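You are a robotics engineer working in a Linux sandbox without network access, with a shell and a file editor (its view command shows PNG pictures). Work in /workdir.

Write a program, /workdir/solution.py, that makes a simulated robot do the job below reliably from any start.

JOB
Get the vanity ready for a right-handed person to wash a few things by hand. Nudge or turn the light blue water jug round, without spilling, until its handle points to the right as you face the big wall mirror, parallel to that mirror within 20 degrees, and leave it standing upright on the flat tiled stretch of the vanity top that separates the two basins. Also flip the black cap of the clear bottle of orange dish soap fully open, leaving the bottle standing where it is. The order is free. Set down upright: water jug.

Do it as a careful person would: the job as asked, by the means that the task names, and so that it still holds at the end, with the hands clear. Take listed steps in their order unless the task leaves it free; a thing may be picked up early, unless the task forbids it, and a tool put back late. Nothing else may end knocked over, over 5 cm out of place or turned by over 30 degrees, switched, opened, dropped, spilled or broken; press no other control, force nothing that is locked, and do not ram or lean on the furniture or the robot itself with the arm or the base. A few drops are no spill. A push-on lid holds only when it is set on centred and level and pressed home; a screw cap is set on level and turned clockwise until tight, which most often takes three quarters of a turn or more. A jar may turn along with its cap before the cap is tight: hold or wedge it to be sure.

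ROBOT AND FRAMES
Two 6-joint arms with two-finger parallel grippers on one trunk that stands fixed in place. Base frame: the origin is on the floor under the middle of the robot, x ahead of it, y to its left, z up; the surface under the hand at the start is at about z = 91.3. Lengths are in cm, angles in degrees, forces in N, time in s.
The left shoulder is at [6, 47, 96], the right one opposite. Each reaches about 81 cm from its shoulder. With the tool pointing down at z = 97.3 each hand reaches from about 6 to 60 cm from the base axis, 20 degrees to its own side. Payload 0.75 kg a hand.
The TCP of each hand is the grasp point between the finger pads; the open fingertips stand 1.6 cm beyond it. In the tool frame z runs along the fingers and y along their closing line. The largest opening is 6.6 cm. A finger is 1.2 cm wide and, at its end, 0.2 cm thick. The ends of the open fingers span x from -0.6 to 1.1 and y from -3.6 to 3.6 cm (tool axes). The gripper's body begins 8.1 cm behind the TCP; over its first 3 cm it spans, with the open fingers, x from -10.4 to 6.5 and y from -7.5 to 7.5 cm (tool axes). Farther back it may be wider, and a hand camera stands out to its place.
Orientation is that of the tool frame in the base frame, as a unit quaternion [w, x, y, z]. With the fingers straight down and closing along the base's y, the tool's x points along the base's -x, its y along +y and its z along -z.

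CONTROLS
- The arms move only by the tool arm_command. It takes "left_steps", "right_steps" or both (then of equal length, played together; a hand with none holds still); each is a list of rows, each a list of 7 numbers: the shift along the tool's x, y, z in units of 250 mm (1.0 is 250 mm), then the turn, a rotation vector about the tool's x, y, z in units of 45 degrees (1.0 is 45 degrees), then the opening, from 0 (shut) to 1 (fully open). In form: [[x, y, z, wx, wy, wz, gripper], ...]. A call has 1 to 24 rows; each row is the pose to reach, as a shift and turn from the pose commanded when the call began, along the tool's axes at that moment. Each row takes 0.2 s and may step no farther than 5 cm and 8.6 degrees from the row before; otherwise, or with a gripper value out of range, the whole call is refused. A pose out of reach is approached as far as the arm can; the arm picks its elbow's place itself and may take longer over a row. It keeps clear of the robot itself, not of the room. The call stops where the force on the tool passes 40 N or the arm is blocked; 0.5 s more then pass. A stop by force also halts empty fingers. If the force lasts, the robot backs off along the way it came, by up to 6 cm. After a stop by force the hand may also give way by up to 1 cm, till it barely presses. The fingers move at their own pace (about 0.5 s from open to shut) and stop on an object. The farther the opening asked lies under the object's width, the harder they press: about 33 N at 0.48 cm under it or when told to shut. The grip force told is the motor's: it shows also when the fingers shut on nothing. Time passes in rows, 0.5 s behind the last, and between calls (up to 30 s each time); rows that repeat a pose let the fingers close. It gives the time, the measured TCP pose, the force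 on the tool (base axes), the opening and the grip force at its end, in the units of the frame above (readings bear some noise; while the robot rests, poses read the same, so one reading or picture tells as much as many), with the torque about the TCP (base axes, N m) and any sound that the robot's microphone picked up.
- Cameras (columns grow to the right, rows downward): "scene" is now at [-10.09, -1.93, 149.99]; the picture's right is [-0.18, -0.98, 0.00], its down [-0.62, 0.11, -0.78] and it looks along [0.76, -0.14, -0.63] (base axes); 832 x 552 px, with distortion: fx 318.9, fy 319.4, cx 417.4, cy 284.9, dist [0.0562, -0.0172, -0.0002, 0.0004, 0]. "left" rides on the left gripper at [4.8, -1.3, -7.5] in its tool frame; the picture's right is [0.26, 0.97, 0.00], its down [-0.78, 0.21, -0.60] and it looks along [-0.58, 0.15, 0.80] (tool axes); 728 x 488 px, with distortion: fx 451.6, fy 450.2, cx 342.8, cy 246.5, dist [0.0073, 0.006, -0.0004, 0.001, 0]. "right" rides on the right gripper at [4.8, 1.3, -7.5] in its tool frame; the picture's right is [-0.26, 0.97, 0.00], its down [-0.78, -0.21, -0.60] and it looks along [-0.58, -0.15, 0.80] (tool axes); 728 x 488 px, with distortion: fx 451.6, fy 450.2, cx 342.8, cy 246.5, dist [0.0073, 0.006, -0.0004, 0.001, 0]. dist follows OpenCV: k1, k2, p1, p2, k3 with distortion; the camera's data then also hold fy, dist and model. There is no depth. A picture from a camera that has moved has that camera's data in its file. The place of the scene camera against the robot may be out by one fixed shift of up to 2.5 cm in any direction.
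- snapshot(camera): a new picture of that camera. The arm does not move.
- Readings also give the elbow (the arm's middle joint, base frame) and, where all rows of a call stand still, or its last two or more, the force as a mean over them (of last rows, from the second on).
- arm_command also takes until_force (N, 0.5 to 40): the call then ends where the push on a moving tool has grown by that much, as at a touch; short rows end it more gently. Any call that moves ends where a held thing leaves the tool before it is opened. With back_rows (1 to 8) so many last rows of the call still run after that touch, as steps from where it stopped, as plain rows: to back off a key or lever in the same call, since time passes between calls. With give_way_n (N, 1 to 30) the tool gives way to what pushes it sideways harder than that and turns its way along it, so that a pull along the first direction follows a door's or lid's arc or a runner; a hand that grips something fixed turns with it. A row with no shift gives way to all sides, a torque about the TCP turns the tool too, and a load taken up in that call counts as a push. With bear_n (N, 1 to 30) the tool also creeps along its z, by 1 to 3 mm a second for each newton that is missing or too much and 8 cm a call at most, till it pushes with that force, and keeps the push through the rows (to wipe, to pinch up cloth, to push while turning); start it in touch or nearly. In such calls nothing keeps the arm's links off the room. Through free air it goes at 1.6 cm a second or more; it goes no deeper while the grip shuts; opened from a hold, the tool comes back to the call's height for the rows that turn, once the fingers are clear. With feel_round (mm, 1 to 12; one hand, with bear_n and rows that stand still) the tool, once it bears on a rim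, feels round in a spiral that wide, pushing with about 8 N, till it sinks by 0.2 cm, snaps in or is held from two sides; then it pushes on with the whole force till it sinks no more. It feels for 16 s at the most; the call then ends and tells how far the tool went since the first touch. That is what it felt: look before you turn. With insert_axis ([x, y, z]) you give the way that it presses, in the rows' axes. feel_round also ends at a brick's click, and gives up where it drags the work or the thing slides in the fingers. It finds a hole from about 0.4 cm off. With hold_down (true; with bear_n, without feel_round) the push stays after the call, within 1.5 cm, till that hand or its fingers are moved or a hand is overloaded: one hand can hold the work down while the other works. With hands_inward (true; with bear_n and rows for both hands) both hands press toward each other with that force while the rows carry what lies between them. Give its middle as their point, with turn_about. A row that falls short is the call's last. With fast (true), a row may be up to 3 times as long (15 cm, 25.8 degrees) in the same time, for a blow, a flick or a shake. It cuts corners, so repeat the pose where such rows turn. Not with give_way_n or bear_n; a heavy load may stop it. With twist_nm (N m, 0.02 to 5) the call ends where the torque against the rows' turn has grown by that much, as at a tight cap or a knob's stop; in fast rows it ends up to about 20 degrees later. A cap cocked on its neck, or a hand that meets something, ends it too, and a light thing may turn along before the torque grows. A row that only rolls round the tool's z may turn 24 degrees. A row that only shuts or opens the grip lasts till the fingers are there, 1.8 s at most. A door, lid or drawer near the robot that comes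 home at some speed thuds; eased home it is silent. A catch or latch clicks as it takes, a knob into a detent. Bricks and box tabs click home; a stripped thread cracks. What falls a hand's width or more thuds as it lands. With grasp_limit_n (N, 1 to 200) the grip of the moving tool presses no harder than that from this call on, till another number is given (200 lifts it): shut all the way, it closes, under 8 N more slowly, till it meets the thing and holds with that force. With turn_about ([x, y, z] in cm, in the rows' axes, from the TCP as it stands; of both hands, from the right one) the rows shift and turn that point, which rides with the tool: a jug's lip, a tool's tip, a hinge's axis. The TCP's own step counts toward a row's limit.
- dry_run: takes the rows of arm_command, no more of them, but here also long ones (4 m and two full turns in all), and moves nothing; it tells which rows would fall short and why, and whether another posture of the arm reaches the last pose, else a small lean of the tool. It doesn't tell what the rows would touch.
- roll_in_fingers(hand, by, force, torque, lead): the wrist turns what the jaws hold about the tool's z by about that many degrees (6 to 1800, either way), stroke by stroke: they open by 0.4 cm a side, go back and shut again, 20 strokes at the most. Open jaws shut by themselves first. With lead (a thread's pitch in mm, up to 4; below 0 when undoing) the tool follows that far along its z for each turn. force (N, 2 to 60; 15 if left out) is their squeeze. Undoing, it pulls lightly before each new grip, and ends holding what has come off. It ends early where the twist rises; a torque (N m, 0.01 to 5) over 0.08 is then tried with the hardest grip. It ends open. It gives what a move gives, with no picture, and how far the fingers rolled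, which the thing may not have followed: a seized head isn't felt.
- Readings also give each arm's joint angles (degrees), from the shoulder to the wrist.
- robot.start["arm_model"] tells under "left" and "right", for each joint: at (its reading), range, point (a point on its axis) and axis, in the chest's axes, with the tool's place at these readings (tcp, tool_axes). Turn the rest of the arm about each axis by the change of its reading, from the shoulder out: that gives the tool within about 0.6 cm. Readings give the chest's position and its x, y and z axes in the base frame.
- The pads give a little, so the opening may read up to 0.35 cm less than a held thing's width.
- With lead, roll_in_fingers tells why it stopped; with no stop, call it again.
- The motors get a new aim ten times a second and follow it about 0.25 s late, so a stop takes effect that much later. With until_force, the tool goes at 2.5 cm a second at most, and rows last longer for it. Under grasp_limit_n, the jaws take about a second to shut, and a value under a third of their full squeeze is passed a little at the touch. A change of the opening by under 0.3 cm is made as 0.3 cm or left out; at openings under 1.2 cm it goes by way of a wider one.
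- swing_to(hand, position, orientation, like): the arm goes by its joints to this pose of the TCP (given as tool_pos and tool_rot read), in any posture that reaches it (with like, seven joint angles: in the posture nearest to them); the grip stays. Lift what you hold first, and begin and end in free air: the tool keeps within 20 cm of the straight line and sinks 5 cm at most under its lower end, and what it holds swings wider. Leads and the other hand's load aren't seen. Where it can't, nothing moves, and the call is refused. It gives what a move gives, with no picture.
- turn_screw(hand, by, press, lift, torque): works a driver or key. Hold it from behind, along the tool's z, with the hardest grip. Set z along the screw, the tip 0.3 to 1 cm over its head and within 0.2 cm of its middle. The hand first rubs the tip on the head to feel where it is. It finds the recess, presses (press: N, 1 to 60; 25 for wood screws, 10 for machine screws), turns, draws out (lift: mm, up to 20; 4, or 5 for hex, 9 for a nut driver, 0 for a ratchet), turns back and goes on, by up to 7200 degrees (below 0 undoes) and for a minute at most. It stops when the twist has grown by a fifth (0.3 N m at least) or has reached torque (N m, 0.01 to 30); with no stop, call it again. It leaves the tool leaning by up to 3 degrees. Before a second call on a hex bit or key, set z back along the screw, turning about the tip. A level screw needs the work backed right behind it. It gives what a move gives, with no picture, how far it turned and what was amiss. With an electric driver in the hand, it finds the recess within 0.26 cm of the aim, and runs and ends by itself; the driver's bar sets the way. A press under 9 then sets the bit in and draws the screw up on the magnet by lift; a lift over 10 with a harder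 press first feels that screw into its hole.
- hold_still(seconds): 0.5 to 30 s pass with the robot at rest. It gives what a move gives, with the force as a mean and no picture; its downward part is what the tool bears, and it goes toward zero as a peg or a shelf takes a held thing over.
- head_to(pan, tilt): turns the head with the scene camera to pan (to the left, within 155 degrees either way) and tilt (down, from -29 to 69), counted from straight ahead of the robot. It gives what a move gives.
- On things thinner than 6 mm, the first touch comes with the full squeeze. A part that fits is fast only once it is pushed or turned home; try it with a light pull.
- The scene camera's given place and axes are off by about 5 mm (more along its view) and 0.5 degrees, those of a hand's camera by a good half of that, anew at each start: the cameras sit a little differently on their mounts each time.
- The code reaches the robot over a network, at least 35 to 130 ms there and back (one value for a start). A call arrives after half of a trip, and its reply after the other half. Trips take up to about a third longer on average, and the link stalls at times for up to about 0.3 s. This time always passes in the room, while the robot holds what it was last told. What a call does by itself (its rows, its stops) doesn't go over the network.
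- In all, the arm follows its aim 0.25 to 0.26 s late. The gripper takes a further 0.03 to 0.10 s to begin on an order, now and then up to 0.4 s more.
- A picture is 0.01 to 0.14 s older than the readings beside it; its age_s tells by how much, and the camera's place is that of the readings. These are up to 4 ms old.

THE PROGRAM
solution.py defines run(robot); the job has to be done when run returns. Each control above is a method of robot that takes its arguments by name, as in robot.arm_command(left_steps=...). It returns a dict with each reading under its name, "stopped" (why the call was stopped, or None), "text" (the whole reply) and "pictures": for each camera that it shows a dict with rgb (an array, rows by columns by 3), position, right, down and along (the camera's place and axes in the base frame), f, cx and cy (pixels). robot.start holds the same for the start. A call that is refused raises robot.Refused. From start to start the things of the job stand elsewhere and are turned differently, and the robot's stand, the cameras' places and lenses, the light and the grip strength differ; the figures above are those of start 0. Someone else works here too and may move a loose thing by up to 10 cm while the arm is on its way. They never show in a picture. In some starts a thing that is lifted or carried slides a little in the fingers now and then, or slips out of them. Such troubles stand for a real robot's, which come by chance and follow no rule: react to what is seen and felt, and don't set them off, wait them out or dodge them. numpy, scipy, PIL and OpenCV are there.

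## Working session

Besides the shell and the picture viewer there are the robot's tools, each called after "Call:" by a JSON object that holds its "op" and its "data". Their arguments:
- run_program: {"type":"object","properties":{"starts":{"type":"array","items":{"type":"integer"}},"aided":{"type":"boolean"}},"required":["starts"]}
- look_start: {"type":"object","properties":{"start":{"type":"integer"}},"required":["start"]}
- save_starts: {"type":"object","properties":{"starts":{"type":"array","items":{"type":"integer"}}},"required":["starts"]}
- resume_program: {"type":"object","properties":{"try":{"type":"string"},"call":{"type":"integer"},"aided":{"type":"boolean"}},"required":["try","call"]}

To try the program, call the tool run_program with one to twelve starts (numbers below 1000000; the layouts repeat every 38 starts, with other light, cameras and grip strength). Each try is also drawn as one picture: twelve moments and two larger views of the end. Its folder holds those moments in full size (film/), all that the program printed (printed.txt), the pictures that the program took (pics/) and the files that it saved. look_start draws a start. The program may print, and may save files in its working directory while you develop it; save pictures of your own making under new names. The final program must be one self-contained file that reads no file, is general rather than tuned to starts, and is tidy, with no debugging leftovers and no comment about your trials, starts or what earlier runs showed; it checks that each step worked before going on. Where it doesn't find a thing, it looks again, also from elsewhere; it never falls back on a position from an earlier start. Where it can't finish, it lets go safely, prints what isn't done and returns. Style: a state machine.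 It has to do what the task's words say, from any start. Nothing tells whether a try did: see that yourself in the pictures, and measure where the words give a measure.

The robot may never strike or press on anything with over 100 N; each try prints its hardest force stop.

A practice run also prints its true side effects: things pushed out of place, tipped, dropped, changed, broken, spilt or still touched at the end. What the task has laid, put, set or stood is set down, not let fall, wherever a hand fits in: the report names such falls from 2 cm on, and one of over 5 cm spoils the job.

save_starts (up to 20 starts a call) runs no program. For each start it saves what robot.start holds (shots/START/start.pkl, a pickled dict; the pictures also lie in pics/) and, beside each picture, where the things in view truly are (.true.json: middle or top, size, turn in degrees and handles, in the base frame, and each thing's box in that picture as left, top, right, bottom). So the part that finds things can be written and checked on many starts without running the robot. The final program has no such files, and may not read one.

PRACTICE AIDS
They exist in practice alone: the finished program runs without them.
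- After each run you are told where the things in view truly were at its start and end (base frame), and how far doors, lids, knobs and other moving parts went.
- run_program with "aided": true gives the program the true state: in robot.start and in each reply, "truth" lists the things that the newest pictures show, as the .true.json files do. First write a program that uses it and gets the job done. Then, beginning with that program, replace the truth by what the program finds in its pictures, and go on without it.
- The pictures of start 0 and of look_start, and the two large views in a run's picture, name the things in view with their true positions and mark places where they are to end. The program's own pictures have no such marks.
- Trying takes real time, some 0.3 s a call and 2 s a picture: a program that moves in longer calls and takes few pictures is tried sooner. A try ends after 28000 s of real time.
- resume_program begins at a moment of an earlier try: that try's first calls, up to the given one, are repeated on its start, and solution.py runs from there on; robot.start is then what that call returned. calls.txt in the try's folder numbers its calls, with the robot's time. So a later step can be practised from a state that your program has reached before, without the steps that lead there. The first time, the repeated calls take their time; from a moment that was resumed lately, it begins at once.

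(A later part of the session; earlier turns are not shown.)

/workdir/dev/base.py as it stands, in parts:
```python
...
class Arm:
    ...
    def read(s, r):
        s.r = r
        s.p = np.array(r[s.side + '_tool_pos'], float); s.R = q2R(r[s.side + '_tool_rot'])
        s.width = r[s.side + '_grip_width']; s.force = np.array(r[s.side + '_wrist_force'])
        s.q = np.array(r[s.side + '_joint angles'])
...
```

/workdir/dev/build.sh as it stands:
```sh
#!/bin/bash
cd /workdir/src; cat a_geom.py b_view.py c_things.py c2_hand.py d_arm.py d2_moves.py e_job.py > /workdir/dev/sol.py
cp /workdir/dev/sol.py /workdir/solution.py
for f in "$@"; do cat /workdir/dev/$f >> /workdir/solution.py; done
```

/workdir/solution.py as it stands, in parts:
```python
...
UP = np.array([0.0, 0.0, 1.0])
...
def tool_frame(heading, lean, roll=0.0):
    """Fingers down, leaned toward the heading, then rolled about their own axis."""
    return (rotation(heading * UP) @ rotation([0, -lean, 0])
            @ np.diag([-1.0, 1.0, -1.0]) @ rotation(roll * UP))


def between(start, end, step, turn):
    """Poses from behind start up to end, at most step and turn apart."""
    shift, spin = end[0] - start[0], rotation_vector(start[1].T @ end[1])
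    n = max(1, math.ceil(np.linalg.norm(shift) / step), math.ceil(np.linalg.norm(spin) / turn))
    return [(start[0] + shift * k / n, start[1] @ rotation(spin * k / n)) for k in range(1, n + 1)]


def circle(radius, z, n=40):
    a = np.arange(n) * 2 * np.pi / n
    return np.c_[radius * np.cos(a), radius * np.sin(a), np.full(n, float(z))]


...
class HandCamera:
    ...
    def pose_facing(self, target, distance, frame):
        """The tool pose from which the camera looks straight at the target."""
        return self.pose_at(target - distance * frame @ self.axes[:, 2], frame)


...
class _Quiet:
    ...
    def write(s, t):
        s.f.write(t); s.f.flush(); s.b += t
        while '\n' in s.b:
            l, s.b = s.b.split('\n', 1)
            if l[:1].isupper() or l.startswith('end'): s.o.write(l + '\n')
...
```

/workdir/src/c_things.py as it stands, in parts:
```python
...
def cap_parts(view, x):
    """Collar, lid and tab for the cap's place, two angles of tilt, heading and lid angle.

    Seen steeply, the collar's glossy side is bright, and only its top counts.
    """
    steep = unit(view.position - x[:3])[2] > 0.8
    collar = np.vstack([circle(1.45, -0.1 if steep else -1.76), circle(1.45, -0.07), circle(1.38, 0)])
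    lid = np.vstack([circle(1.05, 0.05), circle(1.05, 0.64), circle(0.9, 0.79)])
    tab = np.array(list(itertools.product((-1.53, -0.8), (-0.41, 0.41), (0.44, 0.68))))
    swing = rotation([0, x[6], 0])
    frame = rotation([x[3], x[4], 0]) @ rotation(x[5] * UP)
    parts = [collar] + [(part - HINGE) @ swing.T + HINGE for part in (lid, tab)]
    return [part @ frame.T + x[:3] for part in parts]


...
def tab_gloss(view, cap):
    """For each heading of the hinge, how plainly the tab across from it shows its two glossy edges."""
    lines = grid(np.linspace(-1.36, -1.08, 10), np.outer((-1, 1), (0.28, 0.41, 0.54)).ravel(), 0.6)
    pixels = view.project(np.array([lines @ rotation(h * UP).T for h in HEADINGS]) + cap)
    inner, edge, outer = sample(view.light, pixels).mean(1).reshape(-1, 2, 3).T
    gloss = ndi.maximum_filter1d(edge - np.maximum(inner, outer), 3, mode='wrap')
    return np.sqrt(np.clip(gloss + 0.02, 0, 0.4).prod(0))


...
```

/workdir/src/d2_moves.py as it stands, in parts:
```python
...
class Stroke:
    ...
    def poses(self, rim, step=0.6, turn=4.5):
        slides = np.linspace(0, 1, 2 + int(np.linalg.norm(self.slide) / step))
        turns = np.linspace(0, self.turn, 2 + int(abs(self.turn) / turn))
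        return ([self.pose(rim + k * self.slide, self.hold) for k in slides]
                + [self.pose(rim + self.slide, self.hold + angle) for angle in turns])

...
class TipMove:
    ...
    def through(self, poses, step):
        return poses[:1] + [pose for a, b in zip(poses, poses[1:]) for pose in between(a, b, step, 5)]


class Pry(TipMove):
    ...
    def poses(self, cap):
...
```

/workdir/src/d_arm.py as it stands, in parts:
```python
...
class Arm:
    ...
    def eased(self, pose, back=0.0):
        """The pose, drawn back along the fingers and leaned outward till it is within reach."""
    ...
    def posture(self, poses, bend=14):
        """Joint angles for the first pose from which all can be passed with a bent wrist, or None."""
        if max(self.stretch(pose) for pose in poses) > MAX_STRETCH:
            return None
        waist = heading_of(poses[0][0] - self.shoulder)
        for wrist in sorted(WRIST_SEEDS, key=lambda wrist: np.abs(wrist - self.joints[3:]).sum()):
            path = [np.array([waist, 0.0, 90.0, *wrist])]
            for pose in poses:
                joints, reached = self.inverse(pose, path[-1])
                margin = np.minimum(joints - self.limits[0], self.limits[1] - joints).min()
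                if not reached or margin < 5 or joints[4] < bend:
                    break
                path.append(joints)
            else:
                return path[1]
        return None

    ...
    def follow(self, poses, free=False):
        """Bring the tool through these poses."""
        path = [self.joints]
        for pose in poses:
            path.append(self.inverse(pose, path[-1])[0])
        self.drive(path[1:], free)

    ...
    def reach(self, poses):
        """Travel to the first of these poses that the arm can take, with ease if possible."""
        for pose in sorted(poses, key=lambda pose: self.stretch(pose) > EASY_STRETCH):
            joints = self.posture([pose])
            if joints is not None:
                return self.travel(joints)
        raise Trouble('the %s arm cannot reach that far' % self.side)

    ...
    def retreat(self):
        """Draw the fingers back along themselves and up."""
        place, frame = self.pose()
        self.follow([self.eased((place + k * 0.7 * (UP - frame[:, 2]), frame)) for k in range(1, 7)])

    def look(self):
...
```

```bash
cd /workdir; cat src/e_job.py
```

```text
# ---------------------------------------------------------------- the job

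class State(enum.Enum):
    FIND_JUG = enum.auto()
    INSPECT_JUG = enum.auto()
    GRIP_JUG = enum.auto()
    TURN_JUG = enum.auto()
    FIND_BOTTLE = enum.auto()
    FIND_TAB = enum.auto()
    PRY_LID = enum.auto()
    PUSH_LID = enum.auto()
    CHECK_LID = enum.auto()
    CHOOSE = enum.auto()
    REVIEW = enum.auto()
    END = enum.auto()


class Part:
    """One of the job's two parts, with the arm that does it."""

    def __init__(self, name, arm, first):
        self.name, self.arm, self.first = name, arm, first
        self.done, self.tries = False, 0

    def count_try(self):
        self.tries += 1
        if self.tries > MAX_TRIES:
            raise Trouble('too many tries')


class Job:
    """The state machine: each state is the method of its name and gives the next state."""

    def __init__(self, robot):
        self.robot = robot
        self.left, self.right = Arm(robot, 'left'), Arm(robot, 'right')
        self.parts = [Part('turning the jug', self.left, State.FIND_JUG),
                      Part('opening the cap', self.right, State.FIND_BOTTLE)]
        self.part = None
        self.goal = None        # the heading that the handle is to have
        self.rim = self.handle = self.stroke = None
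        self.grips_tried = []   # since the last stroke that went through
        self.turned = 0.0       # by the stroke that is still to be judged
        self.lead = 0.0         # what short strokes have been seen to lose
        self.cap = self.hinge = None
        self.lid = 0.0
        self.pried, self.pushes = False, 0

    def run(self):
        state = State.CHOOSE
        while state is not State.END:
            try:
                state = getattr(self, state.name.lower())()
            except (Trouble, self.robot.Refused) as trouble:
                print('%s: %s' % (state.name, trouble))
                self.let_go()
                state = State.END if state is State.REVIEW else State.CHOOSE
        for part in self.parts:
            print('%s: %s' % ('Done' if part.done else 'NOT done', part.name))

    def choose(self):
        """Take up a part that is still open."""
        for part in self.parts:
            if not part.done and part.tries < MAX_TRIES:
                self.part = part
                return part.first
        return State.REVIEW

    def finish(self):
        self.part.done = True
        self.part.arm.go_home()
        return State.CHOOSE

    def let_go(self):
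        """Release what the working hand holds, draw it clear and take it home."""
        arm = self.part.arm
        for step in (arm.release, arm.retreat, arm.go_home):
            try:
                step()
            except (Trouble, self.robot.Refused) as trouble:
                print('Letting go: %s' % trouble)

    def search(self, find, name):
        """Look for a thing with the scene camera, turning the head while it is not found."""
        for head in (None, (0, 42), (25, 45), (-25, 40), (0, 55)):
            if head:
                self.robot.head_to(pan=head[0], tilt=head[1])
            view = View(self.robot.snapshot(camera='scene')['pictures']['scene'])
            place = find(view)
            if place is not None:
                return view, place
        raise Trouble('%s is not in sight' % name)

    def review(self):
        """With both hands away, see that what was done still holds."""
        jug, cap = self.parts
        if jug.done:
            jug.done = False
            view, rim = self.search(find_jug, 'the jug')
            handle = find_handle((view, rim))
            jug.done = handle is not None and abs(wrap(handle - self.goal)) < 16
            if not jug.done:
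                return State.CHOOSE
        if cap.done:
            cap.done = False
            self.search(find_bottle, 'the upright bottle')
            cap.done = True
        return State.END

    # The jug.

    def find_jug(self):
        """Find the jug and the mirror, and hold the left camera over the jug."""
        self.part.count_try()
        view, self.rim = self.search(find_jug, 'the jug')
        if self.goal is None:
            self.goal = Counter(view).facing - 90
        self.hover()
        return State.INSPECT_JUG

    def hover(self):
        outward = heading_of(self.rim - self.left.shoulder)
        side = 1 if self.left.joints[5] > 0 else -1
        self.left.reach(
            self.left.camera.pose_facing(self.rim, 30, tool_frame(outward + swerve, lean, 180))
            for lean in (40, 48, 56, 64) for swerve in (25 * side, -25 * side))

    def inspect_jug(self):
        """Measure the handle's heading and the room round the jug; plan what is left to do."""
        view = self.left.look()
        self.rim = find_jug(view, self.rim, 8)
        if self.rim is None:
            raise Trouble('the jug is not under the hand')
        scene, rim = self.search(find_jug, 'the jug')
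        if np.linalg.norm((rim - self.rim)[:2]) > 6:
            raise Trouble('the jug has moved')
        self.handle = find_handle((view, self.rim), (scene, rim))
        if self.handle is None:
            raise Trouble('the handle does not show')
        counter, turn = Counter(scene), wrap(self.goal - self.handle)
        shifts, room = counter.room(scene, rim)
        here = room.flat[np.linalg.norm(shifts, axis=-1).argmin()]
        print('The handle is %.0f degrees off, with %.0f cm of room round the jug' % (turn, here))
        if abs(turn) < min(8 + self.part.tries, 12) and (here > 6.5 or self.part.tries > 3):
            return self.finish()
        if 0 < abs(self.turned) < 40:
            self.lead = np.clip(self.lead + turn, -15, 15)
        self.stroke, self.turned = self.plan_stroke(turn + self.lead, shifts, room), 0.0
        return State.GRIP_JUG

    def plan_stroke(self, turn, shifts, room):
        """Choose a slide to a roomy place, the shortest that lets the arm make the turn."""
        distance = np.linalg.norm((self.rim + shifts - self.left.shoulder)[..., :2], axis=-1)
        cost = np.linalg.norm(shifts, axis=-1) + 6 * np.maximum(0, 13 - room) + 99 * (room < 6)
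        for limit, share, steepest in ((54, 1, 24), (49, 1, 36), (49, 0.5, 36), (49, 0, 48)):
            _, slide = best_of(-cost - 2.0 * np.maximum(0, distance - limit), shifts)
            for lean in sorted(range(-steepest, steepest + 1, 12), key=abs):
                for hold, side in Stroke.GRIPS:
                    stroke = Stroke(self.handle + hold, side, lean, slide, turn * share)
                    if ((hold, side) not in self.grips_tried
                            and stroke.posture(self.left, self.rim) is not None):
                        self.grips_tried.append((hold, side))
                        return stroke
        raise Trouble('the jug is out of reach')

    def grip_jug(self):
        """Take the jug's wall from above, with one finger inside and one outside."""
        self.part.count_try()
        arm, stroke = self.left, self.stroke
        arm.travel(stroke.posture(arm, self.rim))
        rim = find_jug(arm.look(), self.rim, 4)
        if rim is None or np.linalg.norm(rim - self.rim) > 3.5:
            raise Trouble('the jug is not where it was')
        self.rim = rim
        arm.follow(stroke.approach(arm, rim), free=True)
        if not 0.05 < arm.grip(0) < 1.5:
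            raise Trouble('the fingers did not close on the jug')
        return State.TURN_JUG

    def turn_jug(self):
        """Slide and turn the jug, pressing down a little so that it stays flat on the tiles."""
        self.left.follow(self.stroke.poses(self.rim - 0.8 * UP))
        self.left.release()
        self.left.retreat()
        self.rim, self.turned, self.grips_tried = self.rim + self.stroke.slide, self.stroke.turn, []
        self.hover()
        return State.INSPECT_JUG

    # The cap.

    def find_bottle(self):
        """Find the bottle, and then its cap from nearby."""
        self.part.count_try()
        _, self.cap = self.search(find_bottle, 'the bottle')
        if not self.pried:
            self.hinge = heading_of(self.cap - self.right.shoulder)
        self.face_cap(18, (15, 25, 35), (62, 70, 78))
        self.see_cap(LID_ANGLES if self.pried else (0,), 7)
        return State.CHECK_LID if self.pried else State.FIND_TAB

    def face_cap(self, distance, swerves, leans):
        """Hold the right camera in front of the cap, swerved from the way that its lid swings."""
        arm = self.right
        arm.opening = OPENING
        arm.reach(arm.camera.pose_facing(self.cap, distance, tool_frame(self.hinge + swerve, lean, 180))
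                  for swerve in swerves for lean in leans)

    def see_cap(self, lids, reach):
        """Measure the cap's place and the lid's angle with the right camera."""
        view = self.right.look()
        seen = find_cap(view, self.cap, self.hinge, lids, reach)
        if seen is None:
            raise Trouble('the cap is not where it was')
        self.cap, self.lid = seen
        return view

    def find_tab(self):
        """Measure the way in which the lid swings, from more than one side if need be."""
        gloss = 0.0
        for swerve in (5, -5, 15, -15, 25, 0):
            self.face_cap(13.5, swerve + np.arange(0, 41, 5), (66, 72))
            gloss = gloss + tab_gloss(self.see_cap((0,), 3.5), self.cap)
            hinge = find_hinge(gloss)
            if hinge is not None:
                self.hinge = hinge
                return State.PRY_LID
        raise Trouble("the lid's tab does not show")

    def move_tip(self, kind):
        """Line the fingertip up with the cap by sight, and make a move of this kind."""
        self.part.count_try()
        arm, lid = self.right, self.lid
        move, joints = kind.plan(arm, self.cap, self.hinge, lid)
        arm.opening = HALF_OPEN
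        arm.travel(joints)
        for short, reach, tolerance in ((0.7, 3.5, 0.3), (0.0, 1.5, 0.13)):
            self.see_cap((lid,), reach)
            place, frame = move.poses(self.cap)[0]
            arm.place(move.TIP, place + frame @ move.TIP - short * move.ahead, frame, tolerance)
        self.pried, self.pushes = True, self.pushes + 1 if kind is Push else 0
        arm.follow(move.poses(self.cap)[1:])
        arm.retreat()
        return State.CHECK_LID

    def pry_lid(self):
        """Twist the lid out of its catch."""
        return self.move_tip(Pry)

    def push_lid(self):
        """Sweep the lid round to its stop."""
        return self.move_tip(Push)

    def check_lid(self):
        """Measure the lid's angle from the side, and choose what it needs next."""
        self.face_cap(16, (50, 40, 30, -45), (86, 80))
        self.see_cap(LID_ANGLES, 3.5)
        print('The lid stands at %.0f degrees' % self.lid)
        if self.pushes and self.lid > LID_OPEN - min(2 * self.pushes, 8):
            return self.finish()
        return State.FIND_TAB if self.lid < LID_AJAR else State.PUSH_LID


def run(robot):
    Job(robot).run()
```

```bash
cd /workdir; bash dev/build.sh; sed -n 1,200p dev/mock.py
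```

```text
import pickle,sys,time,json,io,contextlib
import sol
from sol import *
from multiprocessing import Pool
np.set_printoptions(precision=1,suppress=True,linewidth=220)
real_jug=sol.find_jug; real_handle=sol.find_handle
BODY=np.array([[x,y,z] for x in(-6.5,0,6.5) for y in(-5,0,5) for z in(-8.1,-11)]+[[0.3,y*w,z] for y in(-1,1) for w,z in((3.4,1.6),(4,-1),(5,-4))]+[[7,0,-6],[7,0,-12],[0,0,-20]])
class Mock:
    class Refused(Exception): pass
    def __init__(s,n,dj=(0,0),db=(0,0),dh=0):
        s.start=pickle.load(open(f'/workdir/shots/{n}/start.pkl','rb'))
        T={t['name']:t for t in json.load(open(f'/workdir/shots/{n}/pics/000_scene.true.json'))['things']}
        j=T['water jug']; s.rim=np.array(j['centre'])-1.7*toward(j['yaw'])+[*dj,0]; s.rim[2]=105.4; s.rim0=s.rim.copy(); s.handle=j['yaw']; s.cap=np.array(T['dish soap bottle']['centre'])+9.5*UP+[*db,0]; s.lid=0; s.hinge=28+dh
        s.A={k:Arm(s,k) for k in('left','right')}; s.rows=0; s.held=None; s.clear={}; s.notes=[]
    def arm_command(s,**k):
        (key,rows),=k.items(); side=key[:-6]; a=s.A[side]; P,F=a.aim; prev=np.zeros(7)
        import inspect
        names=[f.function for f in inspect.stack(0)]; state=[n for n in names if n.upper() in State.__members__][0]; how='travel' if 'travel' in names else 'other'
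        for r in rows:
            r=np.array(r); assert np.linalg.norm(r[:3]-prev[:3])*25<5.001; prev=r
            a.aim=P+F@r[:3]*25,F@rotation(r[3:6]*45); j,ok=a.inverse(a.aim,a.joints)
            if not ok: s.notes.append('short '+state)
            if np.abs(j-a.joints).max()>20: s.notes.append(f'jump {state} {np.abs(j-a.joints).max():.0f}')
            a.joints=j; a.width=r[6]*6.6; s.rows+=1
            if how=='travel':
                pts=BODY@a.aim[1].T+a.aim[0]
                dj=np.hypot(np.maximum(np.linalg.norm((pts-s.rim)[:,:2],axis=1)-5.5,0),np.maximum(pts[:,2]-105.4,0)).min()
                db=np.hypot(np.maximum(np.linalg.norm((pts-s.cap)[:,:2],axis=1)-2.0,0),np.maximum(pts[:,2]-s.cap[2]-1.5,0)).min()
                s.clear[state]=min(s.clear.get(state,99),dj,db)
        w=a.width
        if w<.1: w=0.27 if side=='left' else 1.9
        return {'stopped':None,side+'_joint angles':list(np.insert(a.joints,2,0)),side+'_grip_width':w}
    def snapshot(s,camera): return {'pictures':{camera:s.start['pictures'][camera]}}
def one(args):
    n=args[0]; m=Mock(*args)
    sol.Arm.look=lambda self:'hand'
    sol.find_jug=lambda v,near=None,reach=0: m.rim.copy()
    sol.find_handle=lambda *a: m.handle
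    sol.find_bottle=lambda v: m.cap.copy()
    sol.find_cap=lambda v,*a:(m.cap.copy(),m.lid)
    sol.find_hinge=lambda g:m.hinge; sol.tab_gloss=lambda v,c:0
    class J(Job):
        def __init__(s,r):
            Job.__init__(s,r)
            if len(args)>2: s.parts[0].done=True; s.goal=m.handle
        def grip_jug(s):
            a=s.left; P,F=s.stroke.approach(a,s.rim)[0]; v=View(m.start['pictures']['left']); v=a.camera.view(m.start['pictures']['left'],(P,F),6.6)
            m.notes.append('vis %.2f'%v.shows(v.project(circle(JUG_RIM,0)+s.rim)).mean()); return Job.grip_jug(s)
        def find_tab(s):
            r=Job.find_tab(s); F=s.right.pose()[1]; m.notes.append('tabview %.0f'%heading_of(F@s.right.camera.axes[:,2])); return r
        def check_lid(s):
            r=Job.check_lid(s) if m.lid<100 else None
            if r: F=s.right.pose()[1]; m.notes.append('checkview %.0f e%.0f'%(heading_of(F@s.right.camera.axes[:,2]),s.right.joints[2]))
            return r or Job.check_lid(s)
        def turn_jug(s):
            k=s.stroke; m.notes.append(f'[turn {k.turn:.0f} slide {k.slide[:2]} lean {k.lean} hold {wrap(k.hold-s.handle):.0f} side {k.side}]')
            m.rim=m.rim+k.slide; m.handle+=k.turn; return Job.turn_jug(s)
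        def move_tip(s,kind):
            mv,j=kind.plan(s.right,s.cap,s.hinge,s.lid); m.notes.append(f'[{kind.__name__} skew {wrap(heading_of(mv.ahead)-m.hinge):.0f}]')
            r=Job.move_tip(s,kind); m.lid=30 if kind is Pry else 150; return r
    room=sol.Counter.room; cache={}
    def room2(c,v,rim):
        if 'r' not in cache: cache['r']=room(c,v,m.rim0-[*(args[1] if len(args)>1 else (0,0)),0])[1]
        return (c.places-rim)*[1,1,0],cache['r']
    sol.Counter.room=room2
    o=io.StringIO(); t0=time.time()
    with contextlib.redirect_stdout(o): J(m).run()
    sol.Counter.room=room
    bad=[l for l in o.getvalue().splitlines() if l.split(':')[0].isupper() or 'NOT' in l]
    rel=(m.rim-m.cap+[*(args[2] if len(args)>2 else (0,0)),0]-[-5.8,25.2,0])[:2]
    if len(sys.argv)>2: return f'{args[0]}:{rel}x{sum(n[:5]=="[turn" for n in m.notes)}{"!" if bad else ""}'
    return f'{args} {time.time()-t0:.0f}s rows {m.rows} {" ".join(dict.fromkeys(m.notes))} low {({k:round(float(v),1) for k,v in m.clear.items() if v<2.5})} {list(dict.fromkeys(bad))}'
if __name__=='__main__':
    cases=eval(sys.argv[1]) if len(sys.argv)>1 else [(n,) for n in range(38)]
    with Pool(2) as p:
        for l in p.imap(one,cases): print(l,flush=True,end='\n' if len(sys.argv)<3 else '  ')
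```

```bash
cd /workdir; awk '{ if (length($0) > 100) print FILENAME": "FNR": "length($0) }' solution.py; python3 -m pyflakes solution.py 2>&1 | head; tail -c 200 solution.py | cat -A | tail -4
```

```text
solution.py: 307: 102
solution.py: 360: 103
solution.py: 561: 102
solution.py: 667: 101
solution.py: 736: 102
solution.py: 982: 104
python3.13: No module named pyflakes
$
$
def run(robot):$
    Job(robot).run()$
```

```bash
cd /workdir; python3 - <<'E'
import re
def sub(f,a,b):
    p='src/'+f; s=open(p).read(); assert a in s,(f,a); open(p,'w').write(s.replace(a,b))
sub('c_things.py','''    collar = np.vstack([circle(1.45, -0.1 if steep else -1.76), circle(1.45, -0.07), circle(1.38, 0)])
''','''    bottom = -0.1 if steep else -1.76
    collar = np.vstack([circle(1.45, bottom), circle(1.45, -0.07), circle(1.38, 0)])
''')
sub('c_things.py','"""For each heading of the hinge, how plainly the tab across from it shows its two glossy edges."""','"""For each heading of the hinge, how plainly the tab shows its two glossy edges."""')
sub('d_arm.py','"""Joint angles for the first pose from which all can be passed with a bent wrist, or None."""','"""Joint angles at the first pose that lead through all with a bent wrist, or None."""')
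sub('d_arm.py','''        self.follow([self.eased((place + k * 0.7 * (UP - frame[:, 2]), frame)) for k in range(1, 7)])
''','''        step = 0.7 * (UP - frame[:, 2])
        self.follow([self.eased((place + k * step, frame)) for k in range(1, 7)])
''')
sub('d2_moves.py','''        return poses[:1] + [pose for a, b in zip(poses, poses[1:]) for pose in between(a, b, step, 5)]
''','''        legs = zip(poses, poses[1:])
        return poses[:1] + [pose for a, b in legs for pose in between(a, b, step, 5)]
''')
sub('e_job.py','''        arm.reach(arm.camera.pose_facing(self.cap, distance, tool_frame(self.hinge + swerve, lean, 180))
                  for swerve in swerves for lean in leans)
''','''        frames = [tool_frame(self.hinge + swerve, lean, 180) for swerve in swerves for lean in leans]
        arm.reach(arm.camera.pose_facing(self.cap, distance, frame) for frame in frames)
''')
E
sed -i 's/        frames = \[tool_frame(self.hinge + swerve, lean, 180) for swerve in swerves for lean in leans\]/        frames = [tool_frame(self.hinge + swerve, lean, 180)\n                  for swerve in swerves for lean in leans]/' src/e_job.py
bash dev/build.sh; awk '{ if (length($0) > 100) print FILENAME": "FNR": "length($0) }' solution.py
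python3 - <<'E'
import ast,re,collections
s=open('/workdir/solution.py').read()
t=ast.parse(s)
names=[]
for n in ast.walk(t):
    if isinstance(n,(ast.FunctionDef,ast.ClassDef)): names.append(n.name)
    if isinstance(n,ast.Name) and isinstance(n.ctx,ast.Store): names.append(n.id)
    if isinstance(n,ast.Attribute) and isinstance(n.ctx,ast.Store): names.append(n.attr)
for n in sorted(set(names)):
    if len(re.findall(r'\b'+n+r'\b',s))<2: print('once',n)
E
cd dev; OMP_NUM_THREADS=1 timeout 550 python3 mock.py "[(n,d) for n in (0,4,9,16,26,32,35,37) for d in ((8,0),(-8,0),(0,-9),(0,9),(6,-7))]" short
```

```text
once check_lid
once find_tab
once grip_jug
once inspect_jug
once pry_lid
once push_lid
once review
once turn_jug
0:[-2.  22.5]x2  0:[-13.5  19. ]x1  0:[-12.  19.]x1  0:[ 0.5 25.5]x1  0:[-6. 20.]x2  4:[-8.  24.5]x1  4:[-11.   22.5]x1  4:[-11.   19.5]x1  4:[-9.5 23.5]x1  4:[-11.   19.5]x1  9:[-8.5 24. ]x1  9:[-11.   23.5]x1  9:[-11.  21.]x1  9:[-10.5  24. ]x1  9:[-10.5  21. ]x1  16:[-12.  16.]x2  16:[-12.  16.]x1  16:[-12.  16.]x2  16:[-12.  16.]x1  16:[-12.  16.]x2  26:[-12.5  17.5]x2  26:[-12.5  17.5]x2  26:[-12.5  17.5]x2  26:[-12.5  17.5]x2  26:[-12.5  17.5]x2  32:[-11.   19.5]x2  32:[-11.   19.5]x1  32:[-11.   19.5]x2  32:[-11.   19.5]x1  32:[-11.   19.5]x2  35:[ 3.5 24. ]x2  35:[-12.  16.]x1  35:[-1.  19.5]x2  35:[-12.  16.]x1  35:[ 2. 23.]x2  37:[-12.5  17.5]x2  37:[-12.5  17.5]x1  37:[-12.5  17.5]x2  37:[-12.5  17.5]x1  37:[-12.5  17.5]x2  
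```

View /workdir/start0/pics/000_scene.png

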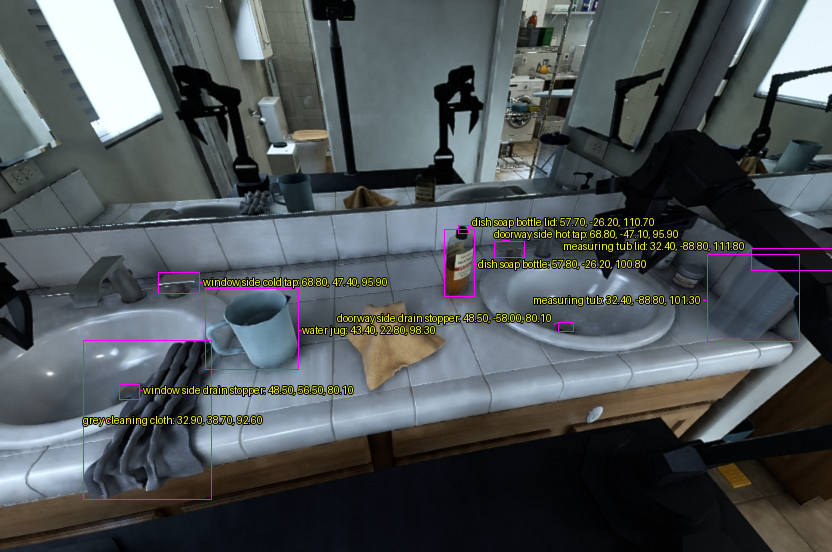

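```bash
cd /workdir; cat shots/0/pics/000_scene.true.json | head -c 3000; echo; cat dev/sm.py
```

```text
{"time_s": 0.0, "things": [{"name": "water jug", "centre": [43.4, 22.8, 98.3], "size": [15.9, 10.8, 14.1], "yaw": 104.0, "tilt": 0, "foot_top_z": [91.3, 105.4], "box": [205, 288, 298, 369]}, {"name": "dish soap bottle lid", "centre": [57.7, -26.2, 110.7], "handles": [[56.6, -26.9, 110.9]], "moves": "turns", "axis": [-0.47, 0.88, 0.0], "pivot": [58.9, -25.6, 110.4], "now": -0.0, "shut_open": [0.0, 150.0], "box": [458, 225, 468, 233]}, {"name": "grey cleaning cloth", "centre": [32.9, 38.7, 92.6], "corners": [[21.3, 46.4, 87.4], [22.6, 30.2, 87.7], [47.0, 33.9, 93.3], [46.7, 41.8, 89.5]], "top_z": 95.2, "own_corners": [[22.5, 30.3, 86.7], [47.0, 33.9, 93.3], [46.7, 41.8, 89.5], [21.3, 46.4, 87.4]], "lies_open": 0.36, "box": [83, 340, 211, 499]}, {"name": "dish soap bottle", "centre": [57.8, -26.2, 100.8], "size": [7.4, 4.8, 19.0], "yaw": -62.0, "tilt": 0, "foot_top_z": [91.3, 110.3], "box": [444, 229, 474, 296]}, {"name": "window side drain stopper", "centre": [48.5, 56.5, 80.1], "moves": "slides", "axis": [0.0, 0.0, -1.0], "now": 0.0, "shut_open": [0.0, 0.8], "box": [119, 384, 139, 399]}, {"name": "doorway side drain stopper", "centre": [48.5, -58.0, 80.1], "moves": "slides", "axis": [0.0, 0.0, -1.0], "now": 0.0, "shut_open": [0.0, 0.8], "box": [558, 322, 573, 331]}, {"name": "measuring tub lid", "centre": [32.4, -88.8, 111.8], "size": [12.2, 12.2, 3.5], "yaw": -60.0, "tilt": 0, "foot_top_z": [110.0, 113.5], "box": [751, 248, 832, 270]}, {"name": "doorway side hot tap", "centre": [68.8, -47.1, 95.9], "handles": [[68.8, -43.5, 96.9]], "moves": "turns", "axis": [0.0, 0.0, 1.0], "pivot": [68.8, -48.0, 95.5], "now": 0.0, "shut_open": [0.0, 80.0], "box": [494, 241, 524, 257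]}, {"name": "window side cold tap", "centre": [68.8, 47.4, 95.9], "handles": [[68.8, 43.8, 96.9]], "moves": "turns", "axis": [0.0, 0.0, -1.0], "pivot": [68.8, 48.3, 95.5], "now": 0.0, "shut_open": [0.0, 80.0], "box": [158, 272, 199, 293]}, {"name": "measuring tub", "centre": [32.4, -88.8, 101.3], "size": [11.4, 10.8, 20.0], "yaw": -60.0, "tilt": 0, "foot_top_z": [91.3, 111.3], "box": [707, 254, 799, 341]}]}
import sys,glob,re
# short summary of the logs of a run:  python3 sm.py 023
for d in sorted(glob.glob(f'/workdir/runs/{sys.argv[1]}*')):
    try: L=open(d+'/full.txt').read().splitlines()
    except OSError: continue
    out=[];st=''
    for l in L:
        if re.match(r'[a-z_]+ t=',l): st=l.split()[0]; continue
        m=re.search(r'share ([\d.]+)',l)
        if 'find_jug' in l and m and (st=='grip_jug' or float(m[1])<.7): out.append(f'{st[0]}J{m[1]}')
        elif 'find_cap' in l and m and float(m[1])<.78: out.append(f'{st}C{m[1]}')
        elif 'stroke' in l: out.append('['+re.sub(r'\s+',' ',l.strip()[7:])+']')
        elif 'grip 0' in l: out.append('w'+l.split()[3])
        elif 'gloss' in l: out.append('('+l.strip()[11:]+')')
        elif 'force' in l and int(l.split()[1])>=30: out.append('F'+l.split()[1])
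        elif 'place' in l and '6 moves' in l: out.append('P6'+l[l.index('['):l.index(']')+1])
        elif l.startswith('   tilt'): out.append('T'+l.split()[1]+st[:2]+l.split()[-1])
        elif 'SOUND' in l: out.append(l.strip()[:90])
        elif l.startswith('The lid'): out.append('L'+l.split()[4])
        elif l.startswith('The handle'): out.append('H'+l.split()[3])
        elif l[:1].isupper() and not l.startswith('Done'): out.append('!!'+l)
    print(d.split('/')[-1],' '.join(out))
```

Call:
{"op": "run_program", "data": {"starts": [1175,1182,1225,1264,1308,1367]}}

```text
start 1175: the program ran to its end; ended at 148 s after 55 calls; force stops 0; side effects: none; picture: runs/035_start1175/film.png
truly, at the start (base frame, cm): water jug middle [54.4, 16.2, 98.3], turned 2.0 degrees; dish soap bottle lid middle [57.7, -36.2, 110.7], turned to -0.0 degrees (shut 0.0, open 150.0); grey cleaning cloth middle [32.9, 28.7, 92.6], its own corners [[22.5, 20.3, 86.7], [47.0, 23.9, 93.3], [46.7, 31.8, 89.5], [21.3, 36.4, 87.4]], 36% lying open; dish soap bottle middle [57.8, -36.2, 100.8], turned -62.0 degrees; orange cleaning cloth middle [42.7, -15.1, 94.5], its own corners [[39.4, -28.4, 91.6], [54.2, -16.1, 91.6], [48.4, -6.1, 91.6], [29.4, -10.0, 91.6]], 57% lying open; window side drain stopper middle [48.5, 46.5, 80.1], slid to 0.0 (shut 0.0, open 0.8); window side cold tap middle [68.8, 37.4, 95.9], turned to 0.0 degrees (shut 0.0, open 80.0); doorway side hot tap middle [68.8, -57.1, 95.9], turned to 0.0 degrees (shut 0.0, open 80.0)
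truly, at the end (base frame, cm): water jug middle [53.1, 10.8, 98.3], turned -81.0 degrees; dish soap bottle lid middle [60.0, -35.0, 110.8], turned to 150.0 degrees (shut 0.0, open 150.0); grey cleaning cloth middle [32.9, 28.7, 92.6], its own corners [[22.5, 20.3, 86.7], [47.0, 23.9, 93.3], [46.7, 31.8, 89.5], [21.3, 36.4, 87.4]], 36% lying open; dish soap bottle middle [57.8, -36.2, 100.8], turned -62.0 degrees; window side drain stopper middle [48.5, 46.5, 80.1], slid to 0.0 (shut 0.0, open 0.8); orange cleaning cloth middle [42.7, -15.1, 94.5], its own corners [[39.4, -28.4, 91.6], [54.2, -16.1, 91.6], [48.4, -6.1, 91.6], [29.4, -10.0, 91.6]], 57% lying open; window side cold tap middle [68.8, 37.4, 95.9], turned to 0.0 degrees (shut 0.0, open 80.0)
truly, parts that move: dish soap bottle lid turns from 0 (shut) to 150 (open) degrees: -0 at the start, -0 to 150 on the way, 150 at the end; window side drain stopper slides from 0 (shut) to 8 (open) mm: 0 at the start, 0 to 0 on the way, 0 at the end; window side cold tap turns from 0 (shut) to 80 (open) degrees: 0 at the start, 0 to 0 on the way, 0 at the end; doorway side hot tap turns from 0 (shut) to 80 (open) degrees: 0 at the start, 0 to 0 on the way, 0 at the end; window side drain lift rod slides from 0 (shut) to 24 (open) mm: -0 at the start, -0 to -0 on the way, -0 at the end; doorway side drain lift rod slides from 0 (shut) to 24 (open) mm: -0 at the start, -0 to -0 on the way, -0 at the end; doorway side drain stopper slides from 0 (shut) to 8 (open) mm: 0 at the start, 0 to 0 on the way, 0 at the end
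The handle is -93 degrees off, with 10 cm of room round the jug
The handle is -7 degrees off, with 10 cm of room round the jug
The lid stands at 63 degrees
The lid stands at 157 degrees
Done: turning the jug
Done: opening the cap

start 1182: the program ran to its end; ended at 141 s after 53 calls; force stops 0; side effects: none; picture: runs/035_start1182/film.png
truly, at the start (base frame, cm): water jug middle [32.3, 19.6, 98.3], turned -138.0 degrees; dish soap bottle lid middle [57.7, -31.2, 110.7], turned to -0.0 degrees (shut 0.0, open 150.0); grey cleaning cloth middle [32.9, 33.7, 92.6], its own corners [[22.5, 25.3, 86.7], [47.0, 28.9, 93.3], [46.7, 36.8, 89.5], [21.3, 41.4, 87.4]], 36% lying open; dish soap bottle middle [57.8, -31.2, 100.8], turned -62.0 degrees; window side drain stopper middle [48.5, 51.5, 80.1], slid to 0.0 (shut 0.0, open 0.8); doorway side drain stopper middle [48.5, -63.0, 80.1], slid to 0.0 (shut 0.0, open 0.8); window side cold tap middle [68.8, 42.4, 95.9], turned to 0.0 degrees (shut 0.0, open 80.0); doorway side hot tap middle [68.8, -52.1, 95.9], turned to 0.0 degrees (shut 0.0, open 80.0); orange cleaning cloth middle [42.7, -10.1, 94.5], its own corners [[39.4, -23.4, 91.6], [54.2, -11.1, 91.6], [48.4, -1.1, 91.6], [29.4, -5.0, 91.6]], 57% lying open
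truly, at the end (base frame, cm): water jug middle [39.9, 13.7, 98.3], turned -89.0 degrees; vanity top top [52.0, -6.0, 91.3], turned 0.0 degrees; dish soap bottle lid middle [60.0, -30.0, 110.8], turned to 150.0 degrees (shut 0.0, open 150.0); grey cleaning cloth middle [32.9, 33.7, 92.6], its own corners [[22.5, 25.3, 86.7], [47.0, 28.9, 93.3], [46.7, 36.8, 89.5], [21.3, 41.4, 87.4]], 36% lying open; dish soap bottle middle [57.8, -31.2, 100.8], turned -62.0 degrees; window side drain stopper middle [48.5, 51.5, 80.1], slid to 0.0 (shut 0.0, open 0.8); window side cold tap middle [68.8, 42.4, 95.9], turned to 0.0 degrees (shut 0.0, open 80.0); doorway side drain stopper middle [48.5, -63.0, 80.1], slid to 0.0 (shut 0.0, open 0.8); doorway side hot tap middle [68.8, -52.1, 95.9], turned to 0.0 degrees (shut 0.0, open 80.0); orange cleaning cloth middle [42.7, -10.1, 94.5], its own corners [[39.4, -23.4, 91.6], [54.2, -11.1, 91.6], [48.4, -1.1, 91.6], [29.4, -5.0, 91.6]], 57% lying open
truly, parts that move: dish soap bottle lid turns from 0 (shut) to 150 (open) degrees: -0 at the start, -0 to 150 on the way, 150 at the end; window side drain stopper slides from 0 (shut) to 8 (open) mm: 0 at the start, 0 to 0 on the way, 0 at the end; doorway side drain stopper slides from 0 (shut) to 8 (open) mm: 0 at the start, 0 to 0 on the way, 0 at the end; window side cold tap turns from 0 (shut) to 80 (open) degrees: 0 at the start, 0 to 0 on the way, 0 at the end; doorway side hot tap turns from 0 (shut) to 80 (open) degrees: 0 at the start, 0 to 0 on the way, 0 at the end; doorway side drain lift rod slides from 0 (shut) to 24 (open) mm: -0 at the start, -0 to -0 on the way, -0 at the end; doorway side cold tap turns from 0 (shut) to 80 (open) degrees: 0 at the start, 0 to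 0 on the way, 0 at the end
The handle is 50 degrees off, with 7 cm of room round the jug
The handle is -2 degrees off, with 10 cm of room round the jug
The lid stands at 93 degrees
The lid stands at 153 degrees
Done: turning the jug
Done: opening the cap

start 1225: the program ran to its end; ended at 148 s after 55 calls; force stops 0; side effects: none; picture: runs/035_start1225/film.png
truly, at the start (base frame, cm): water jug middle [36.9, 17.6, 98.3], turned -36.0 degrees; dish soap bottle lid middle [57.7, -31.2, 110.7], turned to -0.0 degrees (shut 0.0, open 150.0); grey cleaning cloth middle [32.9, 33.7, 92.6], its own corners [[22.5, 25.3, 86.7], [47.0, 28.9, 93.3], [46.7, 36.8, 89.5], [21.3, 41.4, 87.4]], 36% lying open; dish soap bottle middle [57.8, -31.2, 100.8], turned -62.0 degrees; window side drain stopper middle [48.5, 51.5, 80.1], slid to 0.0 (shut 0.0, open 0.8); doorway side drain stopper middle [48.5, -63.0, 80.1], slid to 0.0 (shut 0.0, open 0.8); window side cold tap middle [68.8, 42.4, 95.9], turned to 0.0 degrees (shut 0.0, open 80.0); doorway side hot tap middle [68.8, -52.1, 95.9], turned to 0.0 degrees (shut 0.0, open 80.0); orange cleaning cloth middle [42.7, -10.1, 94.5], its own corners [[39.4, -23.4, 91.6], [54.2, -11.1, 91.6], [48.4, -1.1, 91.6], [29.4, -5.0, 91.6]], 57% lying open
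truly, at the end (base frame, cm): water jug middle [45.6, 12.8, 98.3], turned -92.0 degrees; vanity top top [52.0, -6.0, 91.3], turned 0.0 degrees; dish soap bottle lid middle [60.0, -30.0, 110.8], turned to 150.0 degrees (shut 0.0, open 150.0); grey cleaning cloth middle [32.9, 33.7, 92.6], its own corners [[22.5, 25.3, 86.7], [47.0, 28.9, 93.3], [46.7, 36.8, 89.5], [21.3, 41.4, 87.4]], 36% lying open; dish soap bottle middle [57.8, -31.2, 100.8], turned -62.0 degrees; window side drain stopper middle [48.5, 51.5, 80.1], slid to 0.0 (shut 0.0, open 0.8); window side cold tap middle [68.8, 42.4, 95.9], turned to 0.0 degrees (shut 0.0, open 80.0); doorway side drain stopper middle [48.5, -63.0, 80.1], slid to 0.0 (shut 0.0, open 0.8); doorway side hot tap middle [68.8, -52.1, 95.9], turned to 0.0 degrees (shut 0.0, open 80.0); orange cleaning cloth middle [42.7, -10.1, 94.5], its own corners [[39.4, -23.4, 91.6], [54.2, -11.1, 91.6], [48.4, -1.1, 91.6], [29.4, -5.0, 91.6]], 57% lying open
truly, parts that move: dish soap bottle lid turns from 0 (shut) to 150 (open) degrees: -0 at the start, -0 to 150 on the way, 150 at the end; window side drain stopper slides from 0 (shut) to 8 (open) mm: 0 at the start, 0 to 0 on the way, 0 at the end; doorway side drain stopper slides from 0 (shut) to 8 (open) mm: 0 at the start, 0 to 0 on the way, 0 at the end; window side cold tap turns from 0 (shut) to 80 (open) degrees: 0 at the start, 0 to 0 on the way, 0 at the end; doorway side hot tap turns from 0 (shut) to 80 (open) degrees: 0 at the start, 0 to 0 on the way, 0 at the end; doorway side drain lift rod slides from 0 (shut) to 24 (open) mm: -0 at the start, -0 to -0 on the way, -0 at the end; doorway side cold tap turns from 0 (shut) to 80 (open) degrees: 0 at the start, 0 to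 0 on the way, 0 at the end
The handle is -52 degrees off, with 8 cm of room round the jug
The handle is 0 degrees off, with 10 cm of room round the jug
The lid stands at 54 degrees
The lid stands at 155 degrees
Done: turning the jug
Done: opening the cap

start 1264: the program ran to its end; ended at 174 s after 62 calls; force stops 0; side effects: none; picture: runs/035_start1264/film.png
truly, at the start (base frame, cm): water jug middle [49.9, 24.5, 98.3], turned 145.0 degrees; dish soap bottle lid middle [57.7, -26.2, 110.7], turned to -0.0 degrees (shut 0.0, open 150.0); grey cleaning cloth middle [32.9, 38.7, 92.6], its own corners [[22.5, 30.3, 86.7], [47.0, 33.9, 93.3], [46.7, 41.8, 89.5], [21.3, 46.4, 87.4]], 36% lying open; dish soap bottle middle [57.8, -26.2, 100.8], turned -62.0 degrees; window side drain stopper middle [48.5, 56.5, 80.1], slid to 0.0 (shut 0.0, open 0.8); doorway side drain stopper middle [48.5, -58.0, 80.1], slid to 0.0 (shut 0.0, open 0.8); doorway side hot tap middle [68.8, -47.1, 95.9], turned to 0.0 degrees (shut 0.0, open 80.0); window side cold tap middle [68.8, 47.4, 95.9], turned to 0.0 degrees (shut 0.0, open 80.0)
truly, at the end (base frame, cm): water jug middle [50.1, 13.4, 98.3], turned -95.0 degrees; dish soap bottle lid middle [60.0, -25.0, 110.8], turned to 150.0 degrees (shut 0.0, open 150.0); grey cleaning cloth middle [32.9, 38.7, 92.6], its own corners [[22.5, 30.3, 86.7], [47.0, 33.9, 93.3], [46.7, 41.8, 89.5], [21.3, 46.4, 87.4]], 36% lying open; dish soap bottle middle [57.8, -26.2, 100.8], turned -62.0 degrees; window side drain stopper middle [48.5, 56.5, 80.1], slid to 0.0 (shut 0.0, open 0.8); doorway side drain stopper middle [48.5, -58.0, 80.1], slid to 0.0 (shut 0.0, open 0.8); window side cold tap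 middle [68.8, 47.4, 95.9], turned to 0.0 degrees (shut 0.0, open 80.0); doorway side hot tap middle [68.8, -47.1, 95.9], turned to 0.0 degrees (shut 0.0, open 80.0)
truly, parts that move: dish soap bottle lid turns from 0 (shut) to 150 (open) degrees: -0 at the start, -0 to 150 on the way, 150 at the end; window side drain stopper slides from 0 (shut) to 8 (open) mm: 0 at the start, 0 to 0 on the way, 0 at the end; doorway side drain stopper slides from 0 (shut) to 8 (open) mm: 0 at the start, 0 to 0 on the way, 0 at the end; doorway side hot tap turns from 0 (shut) to 80 (open) degrees: 0 at the start, 0 to 0 on the way, 0 at the end; window side cold tap turns from 0 (shut) to 80 (open) degrees: 0 at the start, 0 to 0 on the way, 0 at the end; window side drain lift rod slides from 0 (shut) to 24 (open) mm: -0 at the start, -0 to -0 on the way, -0 at the end; window side hot tap turns from 0 (shut) to 80 (open) degrees: 0 at the start, 0 to 0 on the way, 0 at the end; doorway side drain lift rod slides from 0 (shut) to 24 (open) mm: -0 at the start, -0 to -0 on the way, -0 at the end
The handle is 122 degrees off, with 10 cm of room round the jug
The handle is 42 degrees off, with 10 cm of room round the jug
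The handle is 6 degrees off, with 12 cm of room round the jug
The lid stands at 108 degrees
The lid stands at 155 degrees
Done: turning the jug
Done: opening the cap

start 1308: the program ran to its end; ended at 169 s after 63 calls; force stops 0; side effects: none; picture: runs/035_start1308/film.png
truly, at the start (base frame, cm): water jug middle [52.2, 19.4, 98.3], turned 89.0 degrees; dish soap bottle lid middle [57.7, -31.2, 110.7], turned to -0.0 degrees (shut 0.0, open 150.0); grey cleaning cloth middle [32.9, 33.7, 92.6], its own corners [[22.5, 25.3, 86.7], [47.0, 28.9, 93.3], [46.7, 36.8, 89.5], [21.3, 41.4, 87.4]], 36% lying open; dish soap bottle middle [57.8, -31.2, 100.8], turned -62.0 degrees; window side drain stopper middle [48.5, 51.5, 80.1], slid to 0.0 (shut 0.0, open 0.8); doorway side drain stopper middle [48.5, -63.0, 80.1], slid to 0.0 (shut 0.0, open 0.8); window side cold tap middle [68.8, 42.4, 95.9], turned to 0.0 degrees (shut 0.0, open 80.0); doorway side hot tap middle [68.8, -52.1, 95.9], turned to 0.0 degrees (shut 0.0, open 80.0); orange cleaning cloth middle [42.7, -10.1, 94.5], its own corners [[39.4, -23.4, 91.6], [54.2, -11.1, 91.6], [48.4, -1.1, 91.6], [29.4, -5.0, 91.6]], 57% lying open
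truly, at the end (base frame, cm): water jug middle [40.5, 9.5, 98.3], turned -97.0 degrees; vanity top top [52.0, -6.0, 91.3], turned 0.0 degrees; dish soap bottle lid middle [60.0, -30.0, 110.8], turned to 150.0 degrees (shut 0.0, open 150.0); grey cleaning cloth middle [32.9, 33.7, 92.6], its own corners [[22.5, 25.3, 86.7], [47.0, 28.9, 93.3], [46.7, 36.8, 89.5], [21.3, 41.4, 87.4]], 36% lying open; dish soap bottle middle [57.8, -31.2, 100.8], turned -62.0 degrees; window side drain stopper middle [48.5, 51.5, 80.1], slid to 0.0 (shut 0.0, open 0.8); window side cold tap middle [68.8, 42.4, 95.9], turned to 0.0 degrees (shut 0.0, open 80.0); doorway side drain stopper middle [48.5, -63.0, 80.1], slid to 0.0 (shut 0.0, open 0.8); doorway side hot tap middle [68.8, -52.1, 95.9], turned to 0.0 degrees (shut 0.0, open 80.0); orange cleaning cloth middle [42.7, -10.1, 94.5], its own corners [[39.4, -23.4, 91.6], [54.2, -11.1, 91.6], [48.4, -1.1, 91.6], [29.4, -5.0, 91.6]], 57% lying open
truly, parts that move: dish soap bottle lid turns from 0 (shut) to 150 (open) degrees: -0 at the start, -0 to 150 on the way, 150 at the end; window side drain stopper slides from 0 (shut) to 8 (open) mm: 0 at the start, 0 to 0 on the way, 0 at the end; doorway side drain stopper slides from 0 (shut) to 8 (open) mm: 0 at the start, 0 to 0 on the way, 0 at the end; window side cold tap turns from 0 (shut) to 80 (open) degrees: 0 at the start, 0 to 0 on the way, 0 at the end; doorway side hot tap turns from 0 (shut) to 80 (open) degrees: 0 at the start, 0 to 0 on the way, 0 at the end; doorway side drain lift rod slides from 0 (shut) to 24 (open) mm: -0 at the start, -0 to -0 on the way, -0 at the end; doorway side cold tap turns from 0 (shut) to 80 (open) degrees: 0 at the start, 0 to 0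 on the way, 0 at the end
The handle is 174 degrees off, with 10 cm of room round the jug
The handle is 92 degrees off, with 10 cm of room round the jug
The handle is 8 degrees off, with 10 cm of room round the jug
The lid stands at 96 degrees
The lid stands at 153 degrees
Done: turning the jug
Done: opening the cap

start 1367: the program ran to its end; ended at 205 s after 76 calls; force stops 0; side effects: none; picture: runs/035_start1367/film.png
truly, at the start (base frame, cm): water jug middle [57.8, 24.0, 98.3], turned 76.0 degrees; dish soap bottle lid middle [62.7, -26.2, 110.7], turned to -0.0 degrees (shut 0.0, open 150.0); grey cleaning cloth middle [37.9, 38.7, 92.6], its own corners [[27.5, 30.3, 86.7], [52.0, 33.9, 93.3], [51.7, 41.8, 89.5], [26.3, 46.4, 87.4]], 36% lying open; dish soap bottle middle [62.8, -26.2, 100.8], turned -62.0 degrees; measuring tub lid middle [37.4, -88.8, 111.8], turned -60.0 degrees; window side drain stopper middle [53.5, 56.5, 80.1], slid to 0.0 (shut 0.0, open 0.8); doorway side drain stopper middle [53.5, -58.0, 80.1], slid to 0.0 (shut 0.0, open 0.8)
truly, at the end (base frame, cm): water jug middle [42.3, 15.8, 98.3], turned -91.0 degrees; vanity top top [57.0, -1.0, 91.3], turned 0.0 degrees; dish soap bottle lid middle [65.0, -25.0, 110.8], turned to 150.0 degrees (shut 0.0, open 150.0); grey cleaning cloth middle [37.9, 38.7, 92.6], its own corners [[27.5, 30.3, 86.7], [52.0, 33.9, 93.3], [51.7, 41.8, 89.5], [26.3, 46.4, 87.4]], 36% lying open; dish soap bottle middle [62.8, -26.2, 100.8], turned -62.0 degrees; measuring tub lid middle [37.4, -88.8, 111.8], turned -60.0 degrees; window side drain stopper middle [53.5, 56.5, 80.1], slid to 0.0 (shut 0.0, open 0.8); doorway side drain stopper middle [53.5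, -58.0, 80.1], slid to 0.0 (shut 0.0, open 0.8)
truly, parts that move: dish soap bottle lid turns from 0 (shut) to 150 (open) degrees: -0 at the start, -0 to 150 on the way, 150 at the end; window side drain stopper slides from 0 (shut) to 8 (open) mm: 0 at the start, 0 to 0 on the way, 0 at the end; doorway side drain stopper slides from 0 (shut) to 8 (open) mm: 0 at the start, 0 to 0 on the way, 0 at the end; window side cold tap turns from 0 (shut) to 80 (open) degrees: 0 at the start, 0 to 0 on the way, 0 at the end; window side drain lift rod slides from 0 (shut) to 24 (open) mm: -0 at the start, -0 to -0 on the way, -0 at the end; doorway side hot tap turns from 0 (shut) to 80 (open) degrees: 0 at the start, 0 to 0 on the way, 0 at the end; doorway side cold tap turns from 0 (shut) to 80 (open) degrees: 0 at the start, 0 to 0 on the way, 0 at the end
The handle is -158 degrees off, with 10 cm of room round the jug
The handle is -20 degrees off, with 10 cm of room round the jug
The handle is -12 degrees off, with 12 cm of room round the jug
The handle is 2 degrees off, with 10 cm of room round the jug
The lid stands at 141 degrees
The lid stands at 155 degrees
Done: turning the jug
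Done: opening the cap
```

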